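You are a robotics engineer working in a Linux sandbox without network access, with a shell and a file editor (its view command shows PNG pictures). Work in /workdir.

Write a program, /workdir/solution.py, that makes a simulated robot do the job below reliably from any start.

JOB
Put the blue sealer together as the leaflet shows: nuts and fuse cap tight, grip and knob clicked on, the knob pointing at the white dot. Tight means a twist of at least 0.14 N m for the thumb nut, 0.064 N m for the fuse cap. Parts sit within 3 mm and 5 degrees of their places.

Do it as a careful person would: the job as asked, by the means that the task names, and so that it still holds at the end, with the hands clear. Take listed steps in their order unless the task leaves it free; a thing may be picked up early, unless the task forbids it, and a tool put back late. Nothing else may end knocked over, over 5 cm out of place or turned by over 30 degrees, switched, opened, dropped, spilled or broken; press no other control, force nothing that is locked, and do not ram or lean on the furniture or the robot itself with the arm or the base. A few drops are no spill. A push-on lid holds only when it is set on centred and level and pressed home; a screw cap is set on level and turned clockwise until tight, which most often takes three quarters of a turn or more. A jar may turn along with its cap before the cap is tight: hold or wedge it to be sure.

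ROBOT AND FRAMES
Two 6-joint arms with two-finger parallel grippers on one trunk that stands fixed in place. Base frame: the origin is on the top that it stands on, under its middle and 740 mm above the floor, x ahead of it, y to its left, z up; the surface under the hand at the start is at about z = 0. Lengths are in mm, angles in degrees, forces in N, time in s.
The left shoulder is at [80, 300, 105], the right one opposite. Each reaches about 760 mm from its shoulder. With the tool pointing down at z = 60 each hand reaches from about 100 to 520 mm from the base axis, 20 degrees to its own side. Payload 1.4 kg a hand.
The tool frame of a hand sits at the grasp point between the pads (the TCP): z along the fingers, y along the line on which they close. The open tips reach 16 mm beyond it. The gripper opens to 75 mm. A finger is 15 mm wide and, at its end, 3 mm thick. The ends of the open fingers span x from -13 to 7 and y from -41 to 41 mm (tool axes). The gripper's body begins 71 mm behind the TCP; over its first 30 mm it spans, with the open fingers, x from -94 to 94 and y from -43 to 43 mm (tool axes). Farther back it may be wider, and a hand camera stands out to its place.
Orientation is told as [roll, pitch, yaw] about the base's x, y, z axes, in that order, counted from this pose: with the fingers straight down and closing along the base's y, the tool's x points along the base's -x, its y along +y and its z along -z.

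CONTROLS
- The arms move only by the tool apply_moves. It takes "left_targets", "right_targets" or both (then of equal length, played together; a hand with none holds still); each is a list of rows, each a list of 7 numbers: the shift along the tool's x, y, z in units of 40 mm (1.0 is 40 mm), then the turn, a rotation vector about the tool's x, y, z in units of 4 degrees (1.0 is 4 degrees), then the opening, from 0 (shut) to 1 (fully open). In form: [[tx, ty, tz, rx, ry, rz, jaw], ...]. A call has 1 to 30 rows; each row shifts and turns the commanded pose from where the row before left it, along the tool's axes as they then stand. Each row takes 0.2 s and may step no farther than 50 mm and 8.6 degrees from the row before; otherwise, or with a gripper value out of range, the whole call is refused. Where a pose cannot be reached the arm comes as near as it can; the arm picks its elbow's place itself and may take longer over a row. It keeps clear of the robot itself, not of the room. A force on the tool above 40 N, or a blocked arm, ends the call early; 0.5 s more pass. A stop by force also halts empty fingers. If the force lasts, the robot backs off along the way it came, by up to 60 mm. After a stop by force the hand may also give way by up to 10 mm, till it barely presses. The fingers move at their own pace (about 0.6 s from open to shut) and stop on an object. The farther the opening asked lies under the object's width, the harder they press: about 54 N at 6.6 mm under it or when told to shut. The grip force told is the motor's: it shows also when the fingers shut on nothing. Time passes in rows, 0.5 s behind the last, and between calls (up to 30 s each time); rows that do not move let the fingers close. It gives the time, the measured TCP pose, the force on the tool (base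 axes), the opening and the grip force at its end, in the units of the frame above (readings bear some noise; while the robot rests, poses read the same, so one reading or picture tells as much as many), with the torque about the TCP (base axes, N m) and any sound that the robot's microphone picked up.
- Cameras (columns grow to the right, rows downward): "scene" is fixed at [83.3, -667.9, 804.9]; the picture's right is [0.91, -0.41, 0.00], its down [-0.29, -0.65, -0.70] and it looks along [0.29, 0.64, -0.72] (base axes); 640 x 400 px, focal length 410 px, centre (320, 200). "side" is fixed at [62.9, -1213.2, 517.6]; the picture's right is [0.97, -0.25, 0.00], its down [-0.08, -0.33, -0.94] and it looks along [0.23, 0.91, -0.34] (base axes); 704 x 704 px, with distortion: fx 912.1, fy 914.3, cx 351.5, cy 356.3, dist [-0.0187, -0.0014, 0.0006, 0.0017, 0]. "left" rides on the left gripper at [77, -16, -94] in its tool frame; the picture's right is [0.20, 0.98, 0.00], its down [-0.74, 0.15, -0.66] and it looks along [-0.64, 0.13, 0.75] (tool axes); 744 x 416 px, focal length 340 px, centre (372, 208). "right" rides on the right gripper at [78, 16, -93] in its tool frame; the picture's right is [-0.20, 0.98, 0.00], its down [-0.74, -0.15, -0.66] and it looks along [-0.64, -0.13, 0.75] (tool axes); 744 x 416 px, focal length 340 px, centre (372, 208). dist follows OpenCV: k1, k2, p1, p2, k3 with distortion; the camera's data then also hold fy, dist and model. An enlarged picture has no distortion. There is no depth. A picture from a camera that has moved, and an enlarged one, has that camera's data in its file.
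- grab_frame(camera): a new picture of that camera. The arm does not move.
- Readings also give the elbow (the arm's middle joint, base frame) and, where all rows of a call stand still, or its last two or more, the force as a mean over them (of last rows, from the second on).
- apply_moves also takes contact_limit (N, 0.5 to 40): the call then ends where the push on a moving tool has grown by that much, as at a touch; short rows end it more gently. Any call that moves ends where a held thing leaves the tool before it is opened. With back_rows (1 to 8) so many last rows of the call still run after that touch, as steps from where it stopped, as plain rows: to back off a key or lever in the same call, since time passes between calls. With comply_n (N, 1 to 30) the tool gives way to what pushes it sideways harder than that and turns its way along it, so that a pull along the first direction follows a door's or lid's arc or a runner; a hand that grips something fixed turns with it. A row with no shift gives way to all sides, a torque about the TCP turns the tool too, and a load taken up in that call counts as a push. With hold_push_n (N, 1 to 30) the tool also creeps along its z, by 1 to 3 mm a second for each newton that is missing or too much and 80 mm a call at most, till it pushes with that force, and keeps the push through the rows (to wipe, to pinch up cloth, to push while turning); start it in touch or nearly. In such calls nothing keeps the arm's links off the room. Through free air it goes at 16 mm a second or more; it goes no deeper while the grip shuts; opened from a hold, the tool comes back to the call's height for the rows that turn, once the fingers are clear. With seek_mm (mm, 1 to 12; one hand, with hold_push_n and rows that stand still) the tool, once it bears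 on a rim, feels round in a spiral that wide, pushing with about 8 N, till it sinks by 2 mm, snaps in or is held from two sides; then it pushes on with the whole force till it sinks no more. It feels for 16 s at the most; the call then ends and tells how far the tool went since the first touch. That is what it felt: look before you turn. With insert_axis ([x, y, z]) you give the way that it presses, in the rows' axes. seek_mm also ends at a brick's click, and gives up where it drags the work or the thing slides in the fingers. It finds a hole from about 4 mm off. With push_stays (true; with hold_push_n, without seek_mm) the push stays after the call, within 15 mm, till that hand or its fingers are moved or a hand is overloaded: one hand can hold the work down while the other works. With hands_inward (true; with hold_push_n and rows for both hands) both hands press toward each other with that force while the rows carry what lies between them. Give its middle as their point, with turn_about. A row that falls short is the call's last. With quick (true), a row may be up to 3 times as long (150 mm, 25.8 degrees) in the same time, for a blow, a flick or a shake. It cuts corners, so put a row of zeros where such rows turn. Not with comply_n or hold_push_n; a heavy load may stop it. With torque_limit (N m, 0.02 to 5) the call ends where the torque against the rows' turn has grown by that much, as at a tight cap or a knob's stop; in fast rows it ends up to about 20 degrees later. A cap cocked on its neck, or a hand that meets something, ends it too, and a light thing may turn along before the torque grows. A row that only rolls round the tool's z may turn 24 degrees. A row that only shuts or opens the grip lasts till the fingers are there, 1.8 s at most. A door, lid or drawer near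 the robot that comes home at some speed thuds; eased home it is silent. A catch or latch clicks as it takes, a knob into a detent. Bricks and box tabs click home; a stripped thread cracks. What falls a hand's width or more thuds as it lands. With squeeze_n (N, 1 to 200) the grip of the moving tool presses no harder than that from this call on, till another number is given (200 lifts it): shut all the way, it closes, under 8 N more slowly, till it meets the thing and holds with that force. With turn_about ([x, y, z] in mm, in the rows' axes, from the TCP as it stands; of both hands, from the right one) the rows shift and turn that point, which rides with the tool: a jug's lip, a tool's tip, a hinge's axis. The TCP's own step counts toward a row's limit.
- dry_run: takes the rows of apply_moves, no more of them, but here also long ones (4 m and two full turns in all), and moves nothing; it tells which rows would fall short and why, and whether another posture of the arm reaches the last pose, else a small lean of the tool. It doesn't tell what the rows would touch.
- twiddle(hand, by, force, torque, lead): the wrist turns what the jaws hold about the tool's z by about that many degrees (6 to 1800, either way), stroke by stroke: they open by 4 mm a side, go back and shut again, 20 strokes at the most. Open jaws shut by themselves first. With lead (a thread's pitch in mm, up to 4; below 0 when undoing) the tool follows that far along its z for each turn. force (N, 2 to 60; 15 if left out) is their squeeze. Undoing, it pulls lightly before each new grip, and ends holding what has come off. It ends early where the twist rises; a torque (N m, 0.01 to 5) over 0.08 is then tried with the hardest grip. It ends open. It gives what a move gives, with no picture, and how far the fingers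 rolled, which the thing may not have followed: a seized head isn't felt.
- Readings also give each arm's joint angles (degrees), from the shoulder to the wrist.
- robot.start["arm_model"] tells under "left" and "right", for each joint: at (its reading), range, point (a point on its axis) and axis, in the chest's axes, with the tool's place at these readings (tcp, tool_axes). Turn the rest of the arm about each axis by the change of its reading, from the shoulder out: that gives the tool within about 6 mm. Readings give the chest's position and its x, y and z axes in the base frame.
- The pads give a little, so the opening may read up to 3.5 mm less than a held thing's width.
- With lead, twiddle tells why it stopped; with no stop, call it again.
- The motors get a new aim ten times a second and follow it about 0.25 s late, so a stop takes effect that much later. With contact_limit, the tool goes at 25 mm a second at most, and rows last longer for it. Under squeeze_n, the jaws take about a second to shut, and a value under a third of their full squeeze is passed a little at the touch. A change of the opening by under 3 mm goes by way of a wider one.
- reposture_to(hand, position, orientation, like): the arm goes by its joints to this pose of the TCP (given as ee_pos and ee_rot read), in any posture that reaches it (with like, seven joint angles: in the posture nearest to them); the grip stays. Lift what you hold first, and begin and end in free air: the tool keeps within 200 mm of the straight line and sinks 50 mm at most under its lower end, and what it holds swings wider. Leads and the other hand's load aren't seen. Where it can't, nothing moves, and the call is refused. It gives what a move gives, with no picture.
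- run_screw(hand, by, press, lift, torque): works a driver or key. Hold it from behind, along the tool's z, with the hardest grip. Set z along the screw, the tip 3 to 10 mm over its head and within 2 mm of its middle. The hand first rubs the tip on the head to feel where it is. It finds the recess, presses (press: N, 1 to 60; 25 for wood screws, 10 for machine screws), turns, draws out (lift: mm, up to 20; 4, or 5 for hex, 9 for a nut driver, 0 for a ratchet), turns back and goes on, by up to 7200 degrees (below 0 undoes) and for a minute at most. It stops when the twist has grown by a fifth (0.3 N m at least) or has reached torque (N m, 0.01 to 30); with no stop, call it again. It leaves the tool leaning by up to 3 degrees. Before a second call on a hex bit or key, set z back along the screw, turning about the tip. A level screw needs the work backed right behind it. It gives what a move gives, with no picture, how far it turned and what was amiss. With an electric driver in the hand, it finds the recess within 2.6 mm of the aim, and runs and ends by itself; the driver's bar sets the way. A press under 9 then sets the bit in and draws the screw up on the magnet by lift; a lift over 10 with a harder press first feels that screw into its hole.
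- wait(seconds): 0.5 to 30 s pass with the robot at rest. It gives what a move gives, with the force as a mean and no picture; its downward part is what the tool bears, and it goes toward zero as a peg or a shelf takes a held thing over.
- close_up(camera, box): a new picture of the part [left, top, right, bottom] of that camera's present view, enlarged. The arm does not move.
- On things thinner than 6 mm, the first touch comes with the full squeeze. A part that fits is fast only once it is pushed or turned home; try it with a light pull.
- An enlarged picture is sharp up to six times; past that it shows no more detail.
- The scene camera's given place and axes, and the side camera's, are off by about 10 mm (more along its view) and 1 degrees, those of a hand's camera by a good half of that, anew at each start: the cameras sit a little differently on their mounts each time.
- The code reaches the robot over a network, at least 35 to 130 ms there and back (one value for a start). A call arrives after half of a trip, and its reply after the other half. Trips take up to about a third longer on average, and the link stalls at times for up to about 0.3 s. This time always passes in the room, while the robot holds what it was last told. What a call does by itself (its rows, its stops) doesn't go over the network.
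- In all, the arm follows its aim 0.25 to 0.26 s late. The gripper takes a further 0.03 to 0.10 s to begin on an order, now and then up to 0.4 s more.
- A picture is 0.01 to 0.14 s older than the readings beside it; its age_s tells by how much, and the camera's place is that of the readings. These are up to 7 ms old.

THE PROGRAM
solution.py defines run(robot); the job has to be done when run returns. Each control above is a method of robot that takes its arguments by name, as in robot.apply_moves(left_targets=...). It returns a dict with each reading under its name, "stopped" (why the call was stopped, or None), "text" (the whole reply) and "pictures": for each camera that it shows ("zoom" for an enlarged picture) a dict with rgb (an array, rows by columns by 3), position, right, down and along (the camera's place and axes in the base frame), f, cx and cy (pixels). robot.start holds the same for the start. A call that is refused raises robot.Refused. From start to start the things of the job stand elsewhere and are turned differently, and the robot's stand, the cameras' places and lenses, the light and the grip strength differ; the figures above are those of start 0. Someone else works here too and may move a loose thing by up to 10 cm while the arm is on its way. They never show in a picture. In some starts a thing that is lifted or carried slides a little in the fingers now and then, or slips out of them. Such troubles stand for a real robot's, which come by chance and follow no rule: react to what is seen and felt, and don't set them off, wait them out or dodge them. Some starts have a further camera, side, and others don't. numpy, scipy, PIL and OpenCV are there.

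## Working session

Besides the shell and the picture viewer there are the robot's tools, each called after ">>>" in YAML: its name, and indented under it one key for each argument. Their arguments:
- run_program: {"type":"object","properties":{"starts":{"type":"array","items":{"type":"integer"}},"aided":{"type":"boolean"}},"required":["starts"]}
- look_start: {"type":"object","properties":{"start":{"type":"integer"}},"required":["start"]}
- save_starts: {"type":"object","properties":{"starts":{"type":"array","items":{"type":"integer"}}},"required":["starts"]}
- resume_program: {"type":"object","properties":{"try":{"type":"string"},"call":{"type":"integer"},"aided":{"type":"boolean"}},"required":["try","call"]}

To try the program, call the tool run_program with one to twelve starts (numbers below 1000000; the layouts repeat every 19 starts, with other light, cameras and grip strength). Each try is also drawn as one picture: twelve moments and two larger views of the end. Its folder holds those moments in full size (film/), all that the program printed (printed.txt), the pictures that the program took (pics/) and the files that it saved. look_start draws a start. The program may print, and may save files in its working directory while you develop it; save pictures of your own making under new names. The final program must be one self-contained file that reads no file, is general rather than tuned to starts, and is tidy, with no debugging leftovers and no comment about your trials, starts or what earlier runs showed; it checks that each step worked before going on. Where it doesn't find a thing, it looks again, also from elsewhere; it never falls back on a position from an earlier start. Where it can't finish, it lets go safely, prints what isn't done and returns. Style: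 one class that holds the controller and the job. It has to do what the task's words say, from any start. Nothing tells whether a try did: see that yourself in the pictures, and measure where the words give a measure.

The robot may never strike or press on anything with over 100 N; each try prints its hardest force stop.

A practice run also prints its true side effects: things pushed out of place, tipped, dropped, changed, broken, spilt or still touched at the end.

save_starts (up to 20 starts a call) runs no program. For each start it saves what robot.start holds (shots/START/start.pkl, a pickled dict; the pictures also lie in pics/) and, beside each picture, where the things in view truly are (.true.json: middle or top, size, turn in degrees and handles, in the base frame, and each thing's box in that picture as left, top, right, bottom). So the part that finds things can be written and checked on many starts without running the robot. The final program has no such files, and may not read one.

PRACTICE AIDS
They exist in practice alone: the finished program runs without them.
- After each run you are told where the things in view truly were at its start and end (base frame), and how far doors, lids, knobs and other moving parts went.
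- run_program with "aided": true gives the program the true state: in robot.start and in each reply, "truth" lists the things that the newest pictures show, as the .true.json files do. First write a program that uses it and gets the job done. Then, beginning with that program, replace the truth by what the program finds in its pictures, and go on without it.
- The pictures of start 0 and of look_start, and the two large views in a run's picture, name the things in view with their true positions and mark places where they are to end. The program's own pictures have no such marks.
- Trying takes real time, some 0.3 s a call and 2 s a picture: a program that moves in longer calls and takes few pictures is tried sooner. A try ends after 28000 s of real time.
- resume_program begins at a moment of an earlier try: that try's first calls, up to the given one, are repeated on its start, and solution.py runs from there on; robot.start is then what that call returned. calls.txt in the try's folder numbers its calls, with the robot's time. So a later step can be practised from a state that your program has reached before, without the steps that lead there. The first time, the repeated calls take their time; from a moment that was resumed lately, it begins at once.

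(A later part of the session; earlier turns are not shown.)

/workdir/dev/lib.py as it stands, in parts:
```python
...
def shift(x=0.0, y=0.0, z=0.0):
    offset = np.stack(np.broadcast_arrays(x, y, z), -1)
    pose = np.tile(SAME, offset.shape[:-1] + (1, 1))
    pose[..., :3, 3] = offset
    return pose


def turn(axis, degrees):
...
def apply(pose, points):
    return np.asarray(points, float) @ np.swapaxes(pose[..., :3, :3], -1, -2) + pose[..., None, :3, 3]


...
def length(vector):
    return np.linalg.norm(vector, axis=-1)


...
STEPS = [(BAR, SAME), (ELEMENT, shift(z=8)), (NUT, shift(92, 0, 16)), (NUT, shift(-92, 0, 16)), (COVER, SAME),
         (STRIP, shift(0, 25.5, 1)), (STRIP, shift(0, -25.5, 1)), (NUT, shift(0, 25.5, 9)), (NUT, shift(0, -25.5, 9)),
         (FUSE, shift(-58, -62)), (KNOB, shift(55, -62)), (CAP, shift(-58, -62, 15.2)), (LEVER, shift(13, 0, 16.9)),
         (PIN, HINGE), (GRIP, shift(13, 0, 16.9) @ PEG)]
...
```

View /workdir/runs/029_start101/film.png

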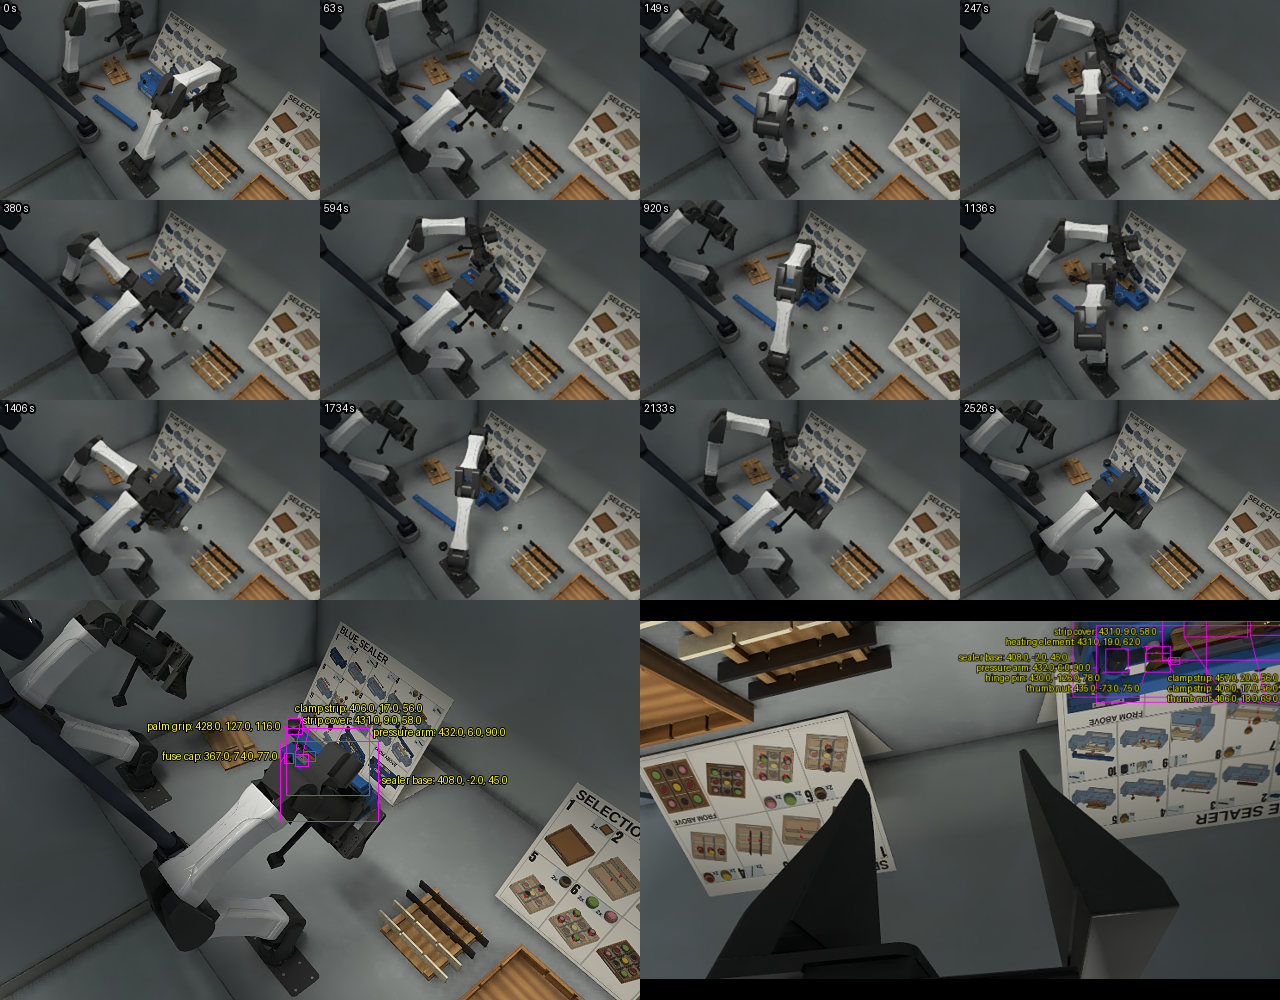

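```bash
cd /workdir/dev; export OMP_NUM_THREADS=1; cat > e29.txt <<'E'
96 base 393 136 45 -92; bar 417 155 57 88; element 416 155 62 88; cover 417 155 58 -92; strip 442 154 56 -92; strip 392 156 56 -92; fuse 357 215 66 0; arm 417 143 90 -91; pin 406 11 78 0; nut 414 63 75 0; nut 443 154 69 0; nut 420 247 75 0; nut 392 156 69 0; cap 357 215 77 0; knob 354 102 59 -93; grip 420 264 116 0
97 base 374 45 45 -97; bar 400 62 57 83; element 399 62 62 83; cover 400 62 58 -97; strip 375 66 56 -97; strip 426 60 56 83; fuse 345 127 66 0; arm 398 50 90 -97; pin 375 -81 78 0; nut 411 154 75 0; nut 425 59 69 0; nut 375 65 69 0; nut 389 -29 75 0; cap 345 127 77 0; knob 332 15 59 -98; grip 413 170 116 0
100 base 409 231 45 -90; bar 433 250 57 90; element 433 251 62 90; cover 433 250 58 -90; strip 459 250 56 -90; strip 408 250 56 90; arm 433 238 90 -90; pin 426 106 78 0; nut 433 159 75 0; nut 408 251 69 0; nut 459 251 69 0; nut 433 343 75 0; cap 371 308 77 0; knob 371 195 59 -89; grip 433 359 116 0
101 base 408 -2 45 -88; bar 431 19 57 -88; element 431 19 62 92; cover 431 9 58 -88; strip 457 20 56 92; strip 406 17 56 92; fuse 367 74 66 0; arm 432 6 90 -88; pin 430 -126 78 0; nut 428 111 75 0; nut 457 20 69 0; nut 406 18 69 0; nut 435 -73 75 0; cap 367 74 77 0; knob 372 -39 59 -88; grip 428 127 116 0
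103 base 405 235 45 -93; bar 429 253 57 -93; element 430 254 62 86; cover 430 253 58 87; strip 455 253 56 87; strip 404 256 56 -93; fuse 371 316 66 0; arm 429 241 90 -94; pin 414 109 78 0; nut 424 162 75 0; nut 455 252 69 0; nut 435 346 75 0; nut 404 255 69 0; cap 371 315 77 0; knob 365 203 59 -94; grip 437 362 116 0
104 base 356 342 45 -87; bar 379 364 57 -87; element 379 363 62 94; cover 379 364 58 -86; strip 405 366 56 93; strip 354 362 56 93; fuse 314 418 66 0; arm 380 351 90 -87; pin 380 219 78 0; nut 354 362 69 0; nut 374 456 75 0; nut 384 272 75 0; nut 404 365 69 0; cap 314 418 77 0; knob 320 305 59 -88; grip 373 471 116 0
105 base 395 226 45 -84; bar 417 248 57 96; element 417 248 62 96; cover 418 248 58 96; strip 443 251 56 -84; strip 392 245 56 96; fuse 349 299 66 0; arm 419 236 90 -84; pin 426 104 78 0; nut 443 251 69 0; nut 407 340 75 0; nut 427 157 75 0; nut 392 245 69 0; cap 349 299 77 0; knob 361 187 59 -84; grip 407 357 116 0
106 base 407 331 45 -92; bar 431 351 57 88; element 431 350 62 -92; cover 432 351 58 -92; strip 457 350 56 -92; strip 406 352 56 -92; arm 431 337 90 -92; pin 420 205 78 0; nut 429 258 75 0; nut 434 442 75 0; nut 457 349 69 0; nut 406 351 69 0; cap 371 410 77 0; knob 368 297 59 -93; grip 434 458 116 0
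107 base 398 227 45 -92; bar 423 246 57 88; element 423 247 62 88; cover 424 246 58 88; strip 397 247 56 -92; fuse 363 306 66 0; arm 422 234 90 -92; pin 411 101 78 0; nut 420 154 75 0; nut 426 338 75 0; nut 398 247 69 0; nut 449 245 69 0; cap 363 306 77 0; knob 359 193 59 -92; grip 427 355 116 0
108 base 362 134 45 -90; element 385 154 62 90; cover 386 156 58 90; strip 411 154 56 -90; strip 360 155 56 -90; arm 386 141 90 -89; pin 379 9 78 0; nut 385 247 75 0; nut 386 63 75 0; nut 360 154 69 0; nut 411 155 69 0; cap 323 212 77 0; knob 324 99 59 -90; grip 385 262 116 0
110 base 408 214 45 -88; bar 431 235 57 92; element 431 235 62 92; cover 431 235 58 -88; strip 456 236 56 -88; strip 407 234 56 92; fuse 367 291 66 0; arm 432 222 90 -87; pin 430 89 78 0; nut 435 143 75 0; nut 457 236 69 0; nut 428 327 75 0; nut 406 234 69 0; cap 367 290 77 0; knob 372 177 59 -87; grip 426 343 116 0
112 base 383 138 45 -81; bar 403 162 57 -81; element 404 162 62 99; cover 404 162 58 -81; strip 429 166 56 -81; strip 379 158 56 -81; fuse 333 210 66 0; arm 405 150 90 -81; pin 419 18 78 0; nut 389 253 75 0; nut 418 71 75 0; nut 429 166 69 0; nut 378 158 69 0; cap 333 209 77 0; knob 351 98 59 -81; grip 387 270 116 0
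E
cat > ends.py <<'E'
import sys
from lib import *
for l in open(sys.argv[1]):
    st,rest=l.split(' ',1);T=[(x.split()[0],np.float64(x.split()[1:])) for x in rest.split(';')]
    b=T[0][1];base=shift(*b[:2])@turn(Z,b[3])@shift(-20,24,50);E=[];left=list(range(15));A=0
    for name,t in T[1:]:
        e,i=min((length(apply(base@STEPS[i][1],STEPS[i][0].middle)[0]-t[:3]),i) for i in left if STEPS[i][0].name.split()[-1]==name);left.remove(i)
        p=STEPS[i][0].period
        if p and name!='pin': A=max(A,abs((t[3]-b[3]+p/2)%p-p/2))
        E.append((round(float(e),1),name))
    print(st,sorted(E)[::-1][:3],'deg',A,'not listed',[STEPS[i][0].name for i in left])
E
python ends.py e29.txt; cd ../runs/029_start101; ls pics | sed -n '400,410p'; cat pics/200_*.json | head -30; sed -n 690,700p calls.txt
```

```text
96 [(1.7, 'element'), (1.6, 'strip'), (1.5, 'grip')] deg 1.0 not listed []
97 [(1.7, 'pin'), (1.6, 'strip'), (1.4, 'strip')] deg 1.0 not listed []
100 [(1.5, 'strip'), (1.5, 'strip'), (1.3, 'cap')] deg 1.0 not listed ['fuse']
101 [(9.8, 'cover'), (1.4, 'strip'), (1.2, 'knob')] deg 0 not listed []
103 [(2.5, 'pin'), (1.5, 'strip'), (1.3, 'strip')] deg 1.0 not listed []
104 [(1.9, 'strip'), (1.2, 'nut'), (1.1, 'strip')] deg 1.0 not listed []
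105 [(1.7, 'grip'), (1.4, 'strip'), (1.4, 'nut')] deg 0 not listed []
106 [(1.6, 'grip'), (1.4, 'strip'), (1.3, 'strip')] deg 1.0 not listed ['fuse']
107 [(1.4, 'cover'), (1.3, 'nut'), (1.3, 'nut')] deg 0 not listed ['clamp strip']
108 [(2.1, 'cover'), (1.5, 'strip'), (1.5, 'nut')] deg 1.0 not listed ['insulating bar', 'fuse']
110 [(1.6, 'strip'), (1.5, 'grip'), (1.3, 'strip')] deg 1.0 not listed []
112 [(1.5, 'pin'), (1.5, 'arm'), (1.4, 'grip')] deg 0 not listed []
1536_right.png
1537_zoom.json
1537_zoom.png
1538_left.json
1538_left.png
1539_zoom.json
1539_zoom.png
1546_right.json
1546_right.png
1547_zoom.json
1547_zoom.png
{"position": [158.0, 0.4, 187.3], "right": [0.1684, 0.8326, 0.5277], "down": [0.2235, -0.5537, 0.8022], "along": [0.96, -0.0171, -0.2793], "f": 340.2, "cx": 372.0, "cy": 208.0, "age_s": 0.038}690 1123.8 s apply_moves
691 1125.0 s apply_moves
692 1130.4 s apply_moves
693 1133.3 s apply_moves
694 1133.4 s grab_frame
695 1133.5 s close_up
696 1133.8 s grab_frame
697 1133.9 s close_up
698 1136.3 s apply_moves
699 1137.9 s apply_moves
700 1139.5 s apply_moves
```

```bash
cd /workdir; cmp solution.py dev/final_029.py && echo same; wc solution.py; ls runs | tail -15; cat runs/029_start101/printed.txt
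```

```text
same
  2530  18495 148263 solution.py
028_start73
028_start75
028_start85
029_start100
029_start101
029_start103
029_start104
029_start105
029_start106
029_start107
029_start108
029_start110
029_start112
029_start96
029_start97
Setback: the insulating bar does not go in
Setback: the insulating bar slipped out of the right hand
The sealer is put together.
```

```bash
cd /workdir; cat src/h_fit.py
```

```text
    # -------- fitting

    def hover(self, hand, goal, lift):
        part = self.load[hand]
        self.arrive(hand, self.tool_for(hand, goal, lift), 0.8, apply(part.in_hand, part.kind.balls[:, :3]))

    def line_up(self, hand, goal, lift):
        """Brings the load in line with its goal, `lift` short of it, and tells how far short it is then seen."""
        for attempt in range(4):
            self.hover(hand, goal, lift)
            short, aside = self.measure(hand, goal)
            if aside < 1 + 0.3 * attempt:
                break
        return short

    def wiggle(self, hand, tool, middle, way, arm=np.inf):
        """Feels round in a spiral about a pose of the tool, across a way and, with an `arm`, turning about `middle`."""
        count = np.arange(1, 29)
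        size = np.interp(count, [0, 22, 28], [1, 4.5, 0])
        first = unit(np.cross(way, (1, 0, 0)))
        across = np.outer(size * np.cos(0.8 * count), first) + np.outer(size * np.sin(0.8 * count), np.cross(way, first))
        tools = shift(*(middle + across).T) @ turn(Z, np.degrees(size * np.sin(0.5 * count) / arm)) @ shift(*-middle) @ tool
        self.steer(hand, [self.posture(hand, pose) for pose in (*tools, tool)])

    def peck(self, hand, goal, short):
        """Taps round about the mouth where the load is held up. Gives the step from the goal to where it went in."""
        way = self.load[hand].kind.way
        for count in range(1, 13):
            angle = 2.4 * count + self.setbacks
            near = shift(*1.15 * np.sqrt(count) * (np.cos(angle) * AHEAD + np.sin(angle) * np.cross(way, AHEAD))) @ goal
            self.glide(hand, shift(*4 * self.base[:3, :3] @ way) @ self.tool(hand), pace=2)
            self.hover(hand, near, short + 4)
            self.glide(hand, self.tool_for(hand, near, short - 5), pace=2)
            if self.held_misses(hand, goal)[0] < short - 2.5:
                return step_between(goal, near)
        return np.zeros(6)

    def corrected(self, hand, goal, bias):
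        """A step from the goal to aim at, changed so as to make up for how far aside of it the load is."""
        part = self.load[hand]
        way, off = part.kind.way @ goal[:3, :3], step_between(self.base @ goal, self.tool(hand) @ part.in_hand)
        aside = np.r_[off[:3] - way * (off[:3] @ way), 0, 0, off[5] * way[Z] * (part.kind.period > 0)]
        return (bias - 0.6 * aside).clip(-MOST_BIAS, MOST_BIAS)

    def centre(self, hand, goal, lift, bias=np.zeros(6)):
        """Slides a load that is in its place to the middle of its play, and tells how it then misses its goal."""
        for attempt in range(6):
            self.glide(hand, self.tool_for(hand, goal @ nudge(bias), lift), pace=1.5)
            short, aside = self.measure(hand, goal)
            if aside < 1.1 + 0.15 * attempt:
                break
            bias = self.corrected(hand, goal, bias)
        return short, aside

    def advance(self, hand, goal, short):
        """Moves the load in, a little at a time, and feels round where it is held up. Tells whether it got in."""
        part, snags, snagged, bias = self.load[hand], 0, False, np.zeros(6)
        kind, way = part.kind, self.base[:3, :3] @ part.kind.way
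        while snags < 3:
            at_mouth = short > kind.entry - 2.5
            depth = max(min(short, kind.entry) - (5.5 if snagged or at_mouth else 10), kind.drop - 1.5)
            if snagged and at_mouth and (snags > 1 or kind in (PIN, CAP)):
                bias = self.peck(hand, goal, short)
            else:
                tool = self.tool_for(hand, goal @ nudge(bias), depth)
                self.glide(hand, tool, pace=2)
                if snagged:
                    self.wiggle(hand, tool, place_of(self.base @ goal), way, 100 if kind.long and way[Z] > 0.5 else np.inf)
            before, (short, aside) = short, self.measure(hand, goal)
            bias = self.corrected(hand, goal, bias)
            if part.clicked or short < min(kind.entry - 1.6, kind.drop + kind.play + 0.8):
                if kind in (COVER, LEVER):
                    return max(self.centre(hand, goal, -0.5, bias)) < 3
                if part.clicked or aside < 3.3:
                    self.glide(hand, self.tool_for(hand, goal @ nudge(bias / 2), kind.drop - (5 if kind is PIN else 1.5)), pace=2.5)
                    return True
            snagged = short > min(before, kind.entry) - 2 or short > depth + 4
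            snags += snagged
        return False

    def insert(self, hand, goal):
        """Brings the load into its place, as far as it is to be held."""
        part = self.load[hand]
        kind = part.kind
        part.insertions += 1
        if not self.at_place(kind, apply(self.tool(hand) @ part.in_hand, kind.middle)[0], goal):
            self.go(hand, self.posture(hand, shift(z=16) @ self.tool_for(hand, goal, kind.entry + 5)))
        self.watch_load(hand)
        short, aside = self.measure(hand, goal)
        for _ in range(1 if kind is CAP else 2):
            tool = self.tool_for(hand, goal, kind.drop)
            posture = self.posture(hand, tool)
            if (self.clearance(hand, posture, self.opening(hand), (), [part], PARKED)[0] < -4 - self.setbacks
                    or length(step_between(tool, tool_at(self.roots[hand], posture))[3:]) > 8):
                raise Setback(f"the {kind.name} has shifted too far in the fingers")
            if short > kind.entry - 1.6 or aside > (9 if kind in (COVER, LEVER) else 3.3):
                if short < kind.entry + 2:
                    self.glide(hand, shift(*(kind.entry + 4 - short) * self.base[:3, :3] @ kind.way) @ self.tool(hand))
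                    part.clicked = False
                short = self.line_up(hand, goal, kind.entry + 4)
            if self.advance(hand, goal, short):
                return
            short, aside = self.held_misses(hand, goal)[0], np.inf
        raise Setback(f"the {kind.name} does not go in")

    def press(self, hand, goal):
        """Presses the load down on its place till it clicks, or with about 30 N."""
        part, tool = self.load[hand], self.tool_for(hand, goal, 0)
        for depth in range(5, 80, 5):
            if part.clicked or self.reply[hand + "_wrist_force"][Z] > 30 or (tool - self.tool(hand))[Z, 3] > 8:
                break
            if self.lead(hand, [self.posture(hand, shift(z=-depth) @ tool)] * 2):
                break
            self.note("press", depth, np.array(self.reply[hand + "_wrist_force"]), step_between(tool, self.tool(hand)), self.reply.get("heard"))
        self.steer(hand, [self.posture(hand, self.tool(hand))] * 2)

    def strokes(self, axis, width):
        """The hand, and the tool's poses about an upright axis, for the longest and straightest stroke clockwise."""
        yaws, found = np.arange(360, -360, -7.5), []
        for hand in SIDES:
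            x, y, _ = place_of(axis) - place_of(self.roots[hand])
            radial = shift(*place_of(axis)) @ turn(Z, np.degrees(np.arctan2(y, x)))
            for rise, outward, tilt in grid([0, 1.5], [0, 5, 10, 15], [0, -10, 10, -20, 20, -30, 30]):
                tools = radial @ shift(z=rise) @ turn(Y, -outward) @ turn(Z, yaws) @ turn(Y, tilt) @ DOWN @ shift(z=4 - TIP)
                free = np.isfinite(self.toil(hand, tools, 8 * UP))
                if free.any():
                    postures = joints_for(self.roots[hand], tools[free])
                    free[free] = self.clearance(hand, postures, width + 10, (), self.parts, PARKED) > 1.8 - self.setbacks / 2
                    run = max(np.split(np.arange(len(yaws)), np.flatnonzero(np.diff(free)) + 1), key=lambda run: free[run].sum())
                    found.append((free[run].sum() / (1 + rise / 5 + (outward / 7) ** 2 + (tilt / 20) ** 2), hand, tools[run]))
        worth, hand, tools = max(found, key=lambda option: option[0], default=(0, None, None))
        if not worth or len(tools) < 6:
            raise Setback("there is no room to turn the hand")
        return hand, tools

    def screw(self, part, goal):
        """Screws a part down, stroke by stroke with a light grip, then tightens it with the hardest.
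        The strokes are quick only where little but the wrist's roll moves, else the arm would shake."""
        kind = part.kind
        head = shift(z=kind.high[Z] - 3.5)
        hand, tools = self.strokes(self.base @ goal @ head, kind.width)
        tools = inverse(self.base) @ tools
        self.note("strokes", hand, len(tools), np.degrees(np.arccos(-tools[[0, -1], 2, 2].clip(-1, 1))))
        self.park(OTHER[hand])
        at, self.jaw[hand] = len(tools) // 2, kind.width + 11
        self.go(hand, self.posture(hand, self.base @ shift(z=kind.drop + 32) @ tools[at]))
        lift = min(self.inspect(hand, part, goal, False), kind.drop + 1)
        self.jaw[hand] = kind.width + 11
        self.glide(hand, self.base @ shift(z=lift + 22) @ tools[at], pace=10)
        self.arrive(hand, self.base @ shift(z=lift + 10) @ tools[at], 1.3)
        self.glide(hand, self.base @ shift(z=lift) @ tools[at])
        for _ in range(int(3200 / 7.5 / (len(tools) - 1)) + 3):
            postures = np.array([self.posture(hand, tool) for tool in self.base @ shift(z=lift) @ tools])
            stride = 3 if abs(postures[3:] - postures[:-3])[:, :5].max() < 5 else 1
            self.steer(hand, [*postures[at:0:-stride], postures[0]], quick=stride > 1)
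            self.learn_sag(hand, postures[0], 0.5)
            self.grip(hand, 0, squeeze_n=10)
            if abs(self.opening(hand) - kind.width) > 3:
                raise Setback(f"the fingers lost the {kind.name}")
            stopped = self.lead(hand, [*postures[stride:-1:stride], postures[-1]], torque_limit=0.1 if kind.twist > 0.1 else 0.06, quick=stride > 1)
            at = abs(postures[:, 5] - self.joints(hand)[5]).argmin()
            self.note("stroke", at, self.reply[hand + "_torque"][Z], self.opening(hand), apply(inverse(self.base @ goal) @ self.tool(hand), [(0, 0, TIP)])[0], stopped and stopped[20:60], self.reply.get("heard"))
            lift, stiff = max(0.0, lift - at * 7.5 / 360 * 0.8), "torque" in str(stopped) or self.reply[hand + "_torque"][Z] > 0.12
            self.grip(hand, kind.width + 11)
            if stiff:
                self.steer(hand, [*postures[at:0:-stride], postures[0]], quick=stride > 1)
                tight = self.tighten(hand, postures, kind.twist)
                at = abs(postures[:, 5] - self.joints(hand)[5]).argmin()
                if tight:
                    self.back_off(hand)
                    return hand
                self.grip(hand, kind.width + 11)
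        raise Setback(f"the {kind.name} does not get tight")

    def tighten(self, hand, postures, twist):
        """Turns on in small steps till the readings, which include the wrist's friction, show well over a twist."""
        self.grip(hand, 0, squeeze_n=200)
        twists, wanted = [0.0], 0.07 + 1.6 * twist
        for share in np.arange(0.3, min(len(postures) - 1, 64 * twist), 2 * twist):
            posture = postures[int(share)] + share % 1 * (postures[int(share) + 1] - postures[int(share)])
            self.steer(hand, [posture] * 2)
            twists.append(self.reply[hand + "_torque"][Z])
            if np.mean(twists[-2:]) > wanted or twists[-1] > 1.3 * wanted:
                self.note("tight", np.round(twists, 2).tolist(), self.reply.get("heard"))
                return True
        self.note("not tight", np.round(twists, 2).tolist())
        return False

    # -------- the steps

    def find_peg(self, goal):
        """The palm grip's place on the pressure arm, which has some play on its hinge."""
        hand = self.gather(GRIP, self.base @ goal @ shift(z=-16))
        views = self.observe(hand, self.surroundings(GRIP, self.base @ goal @ shift(z=-10), 25))
        for view in views:
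            view.blockers = view.blockers[:-1]
        arm = self.base @ goal @ inverse(PEG)
        hinge = arm @ shift(132, 0, 11)
        yaw, pitch = grid(spaced(3.5, 0.15), spaced(1.2, 0.15)).T
        pose, score = sight_moved(views, LEVER, arm, [hinge @ turn(Z, yaw) @ turn(Y, pitch) @ inverse(hinge)], (1, 3, 2, 0.3, 0.6, 1.2))
        self.note("inspect", LEVER.name, score, step_between(arm, pose), [v.n for v in views], pose, self.base, [likeness(v, LEVER.bodies, pose) for v in views[1::2]])
        if score < 0.3:
            raise Setback("the peg was not made out")
        return shift(*place_of(inverse(self.base) @ pose @ PEG))

    def sits(self, part, goal):
        """Whether a part was last seen sitting as it should before any screwing."""
        if part is None or part.pose is None or part.suspect:
            return False
        kind, play = part.kind, part.kind.play + min(0.2 * self.setbacks, 0.6)
        short, aside = self.misses(kind, part.pose, goal)
        return (part.clicked or part.pushes >= kind.pushes) and short < play + (kind.drop if kind.twist else 0) and aside < play

    def rub_in(self, part, goal):
        """Works a clamp strip that lies on its dowels down onto them, since the fingers can't grasp it there."""
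        spot = (40 * np.sign((part.pose[:3, X] @ UP) or 1), 0, part.kind.high[Z])
        spots = apply(part.pose, [spot])
        size, angle = np.linspace(0, 4, 16), np.arange(16) * 1.2
        move = (apply(self.base @ goal, [spot]) - spots) * (1, 1, 0)
        self.rub(part, spots, np.vstack([0 * move, move + np.c_[size * np.cos(angle), size * np.sin(angle), 0 * size], move]) - 7 * UP)

    def push_home(self, part, goal):
        """Pushes a part that is nearly in its place with the shut fingertips: the pin on its head, others from above."""
        kind = part.kind
        if kind is PIN:
            head, way = apply(self.base @ goal, [(kind.low[X], 0, -3)]), self.base[:3, :3] @ kind.way
            gap = max(self.misses(kind, part.pose, goal)[0], 0) + 12
            self.rub(part, head + gap * way, np.outer([0, -gap - 6], way))
        else:
            self.rub(part, apply(part.pose, [kind.high * UP]), np.outer([-10, -25 - 5 * part.pushes], UP))
        part.pushes += 1

    def set_in(self, kind, goal, part):
        """Fetches a part, brings it into its place and lets it go. Tells the part and the hand."""
        hand, end = self.fetch(kind, goal, part)
        part = self.load[hand]
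        if not (kind is GRIP and part.clicked):
            self.insert(hand, end)
        if kind.clicks:
            self.press(hand, end)
        if kind is GRIP and part.clicked:
            self.centre(hand, shift(y=-goal[Y, 3]) @ end, 1)
        self.let_go(hand)
        part.suspect = False
        return part, hand

    def fasten(self, part, goal):
        """Screws a part tight and checks that it is down. If it can't be made out, it has to feel tight a second time."""
        was_tight, part.tight = part.tight, False
        hand = self.screw(part, goal)
        part.tight = True
        short = self.inspect(hand, part, goal, False)
        if short > 2.5 + self.setbacks / 2 and not (was_tight and part.pose is None):
            raise Setback(f"the {part.kind.name} was not seen down on its seat")

    def part_near(self, kind, goal):
        """The part that an earlier attempt has left at or near its place, if any."""
        return next((part for part in self.parts if part.kind is kind and part.middle() is not None
                     and length(part.middle() - apply(self.base @ goal, kind.middle)[0]) < kind.entry + 25), None)

    def install(self, kind, goal):
        """Fits a part and checks it."""
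        place = self.find_peg(goal) if kind is GRIP and not self.parts[0].clicked else goal
        part = self.part_near(kind, place)
        if part is not None:
            self.inspect(self.gather(kind, self.base @ place), part, place)
        if not (self.sits(part, goal) or part is not None and part.tight):
            hand, begun = None, self.setbacks % 3 and part is not None and part.pose is not None
            if begun and kind is STRIP:
                self.rub_in(part, goal)
            elif not (begun and kind.pushes and not part.clicked and self.at_place(kind, part.middle(), place)):
                part, hand = self.set_in(kind, place, part)
            if kind.pushes and not part.clicked:
                self.push_home(part, place)
                hand = None
            self.inspect(hand or self.gather(kind, self.base @ goal), part, goal)
            if not self.sits(part, goal):
                raise Setback(f"the {kind.name} does not sit right")
        if kind is GRIP:
            self.push_home(Part(PIN, self.base @ HINGE), HINGE)
        if kind.twist:
            self.fasten(part, goal)
        self.parts.remove(part)

    def reopen(self, kind, suspect):
        """Counts an earlier step as not done, so that its part is looked at again or, if `suspect`, set in anew."""
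        for number in self.done:
            if STEPS[number][0] is kind:
                self.parts.insert(0, Part(kind, self.base @ STEPS[number][1], suspect=suspect))
                self.set_done([other for other in self.done if other != number])

    def carry_out(self, last):
        """Does the leaflet's steps up to one. A cap that has been taken off again may have drawn out the fuse,
        and a pin that does not go in may mean that the pressure arm's hole is out of line."""
        kind, goal = STEPS[last]
        part = self.parts[0]
        if part.kind is kind and kind in (CAP, PIN) and part.insertions > (kind is PIN) and self.part_near(kind, goal) is None:
            part.insertions = 0
            self.reopen(FUSE if kind is CAP else LEVER, kind is PIN)
        for number in range(last + 1):
            if number not in self.done:
                self.install(*STEPS[number])
                self.set_done(self.done + [number])

    def draw_clear(self, hand):
        """Draws a hand back from whatever it is at."""
        part = self.load[hand]
        if part is not None and part.clicked:
            self.let_go(hand)
        elif part is not None:
            middle = apply(self.tool(hand) @ part.in_hand, part.kind.middle)[0]
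            if any(kind is part.kind and self.at_place(kind, middle, goal) for kind, goal in STEPS):
                self.glide(hand, shift(*self.base[:3, :3] @ part.kind.way * (part.kind.entry + 6)) @ self.tool(hand))
        if self.clearance(hand, self.joints(hand), self.opening(hand), self.load_balls(hand))[0] < 8:
            if self.load[hand] is None:
                self.back_off(hand)
            self.glide(hand, shift(z=20) @ self.tool(hand))

    def recover(self):
        """Brings both hands into free air, and empty, after a setback."""
        for hand in sorted(SIDES, key=lambda hand: self.load[hand] is not None):
            with suppress(Setback):
                self.draw_clear(hand)
            if self.load[hand] is not None:
                self.put_away(hand)
        if self.base_lost:
            self.relocate_base()

    def persist(self, action, tries):
        """Tries an action again and again till it works, and tells whether it did."""
        for self.setbacks in range(tries):
            try:
                if self.setbacks:
                    self.recover()
                action()
                return True
            except Exception as setback:
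                print(f"Setback: {setback}")
                self.note("setback", repr(setback))
        return False

    def clear_away(self):
        self.recover()
        for hand in SIDES:
            self.jaw[hand] = FULL_OPENING
            self.park(hand)

    def assemble(self):
        """Does the whole job, or as much of it as can be done in the leaflet's order."""
        if self.persist(self.calibrate, 3) and self.persist(self.survey, 3):
            for number in range(len(STEPS)):
                if not self.persist(partial(self.carry_out, number), 14):
                    break
        self.persist(self.clear_away, 4)
        left = ", ".join(kind.name for number, (kind, _) in enumerate(STEPS) if number not in self.done)
        print(f"Not done: {left}." if left else "The sealer is put together.")


def run(robot):
    SealerAssembly(robot).assemble()
```

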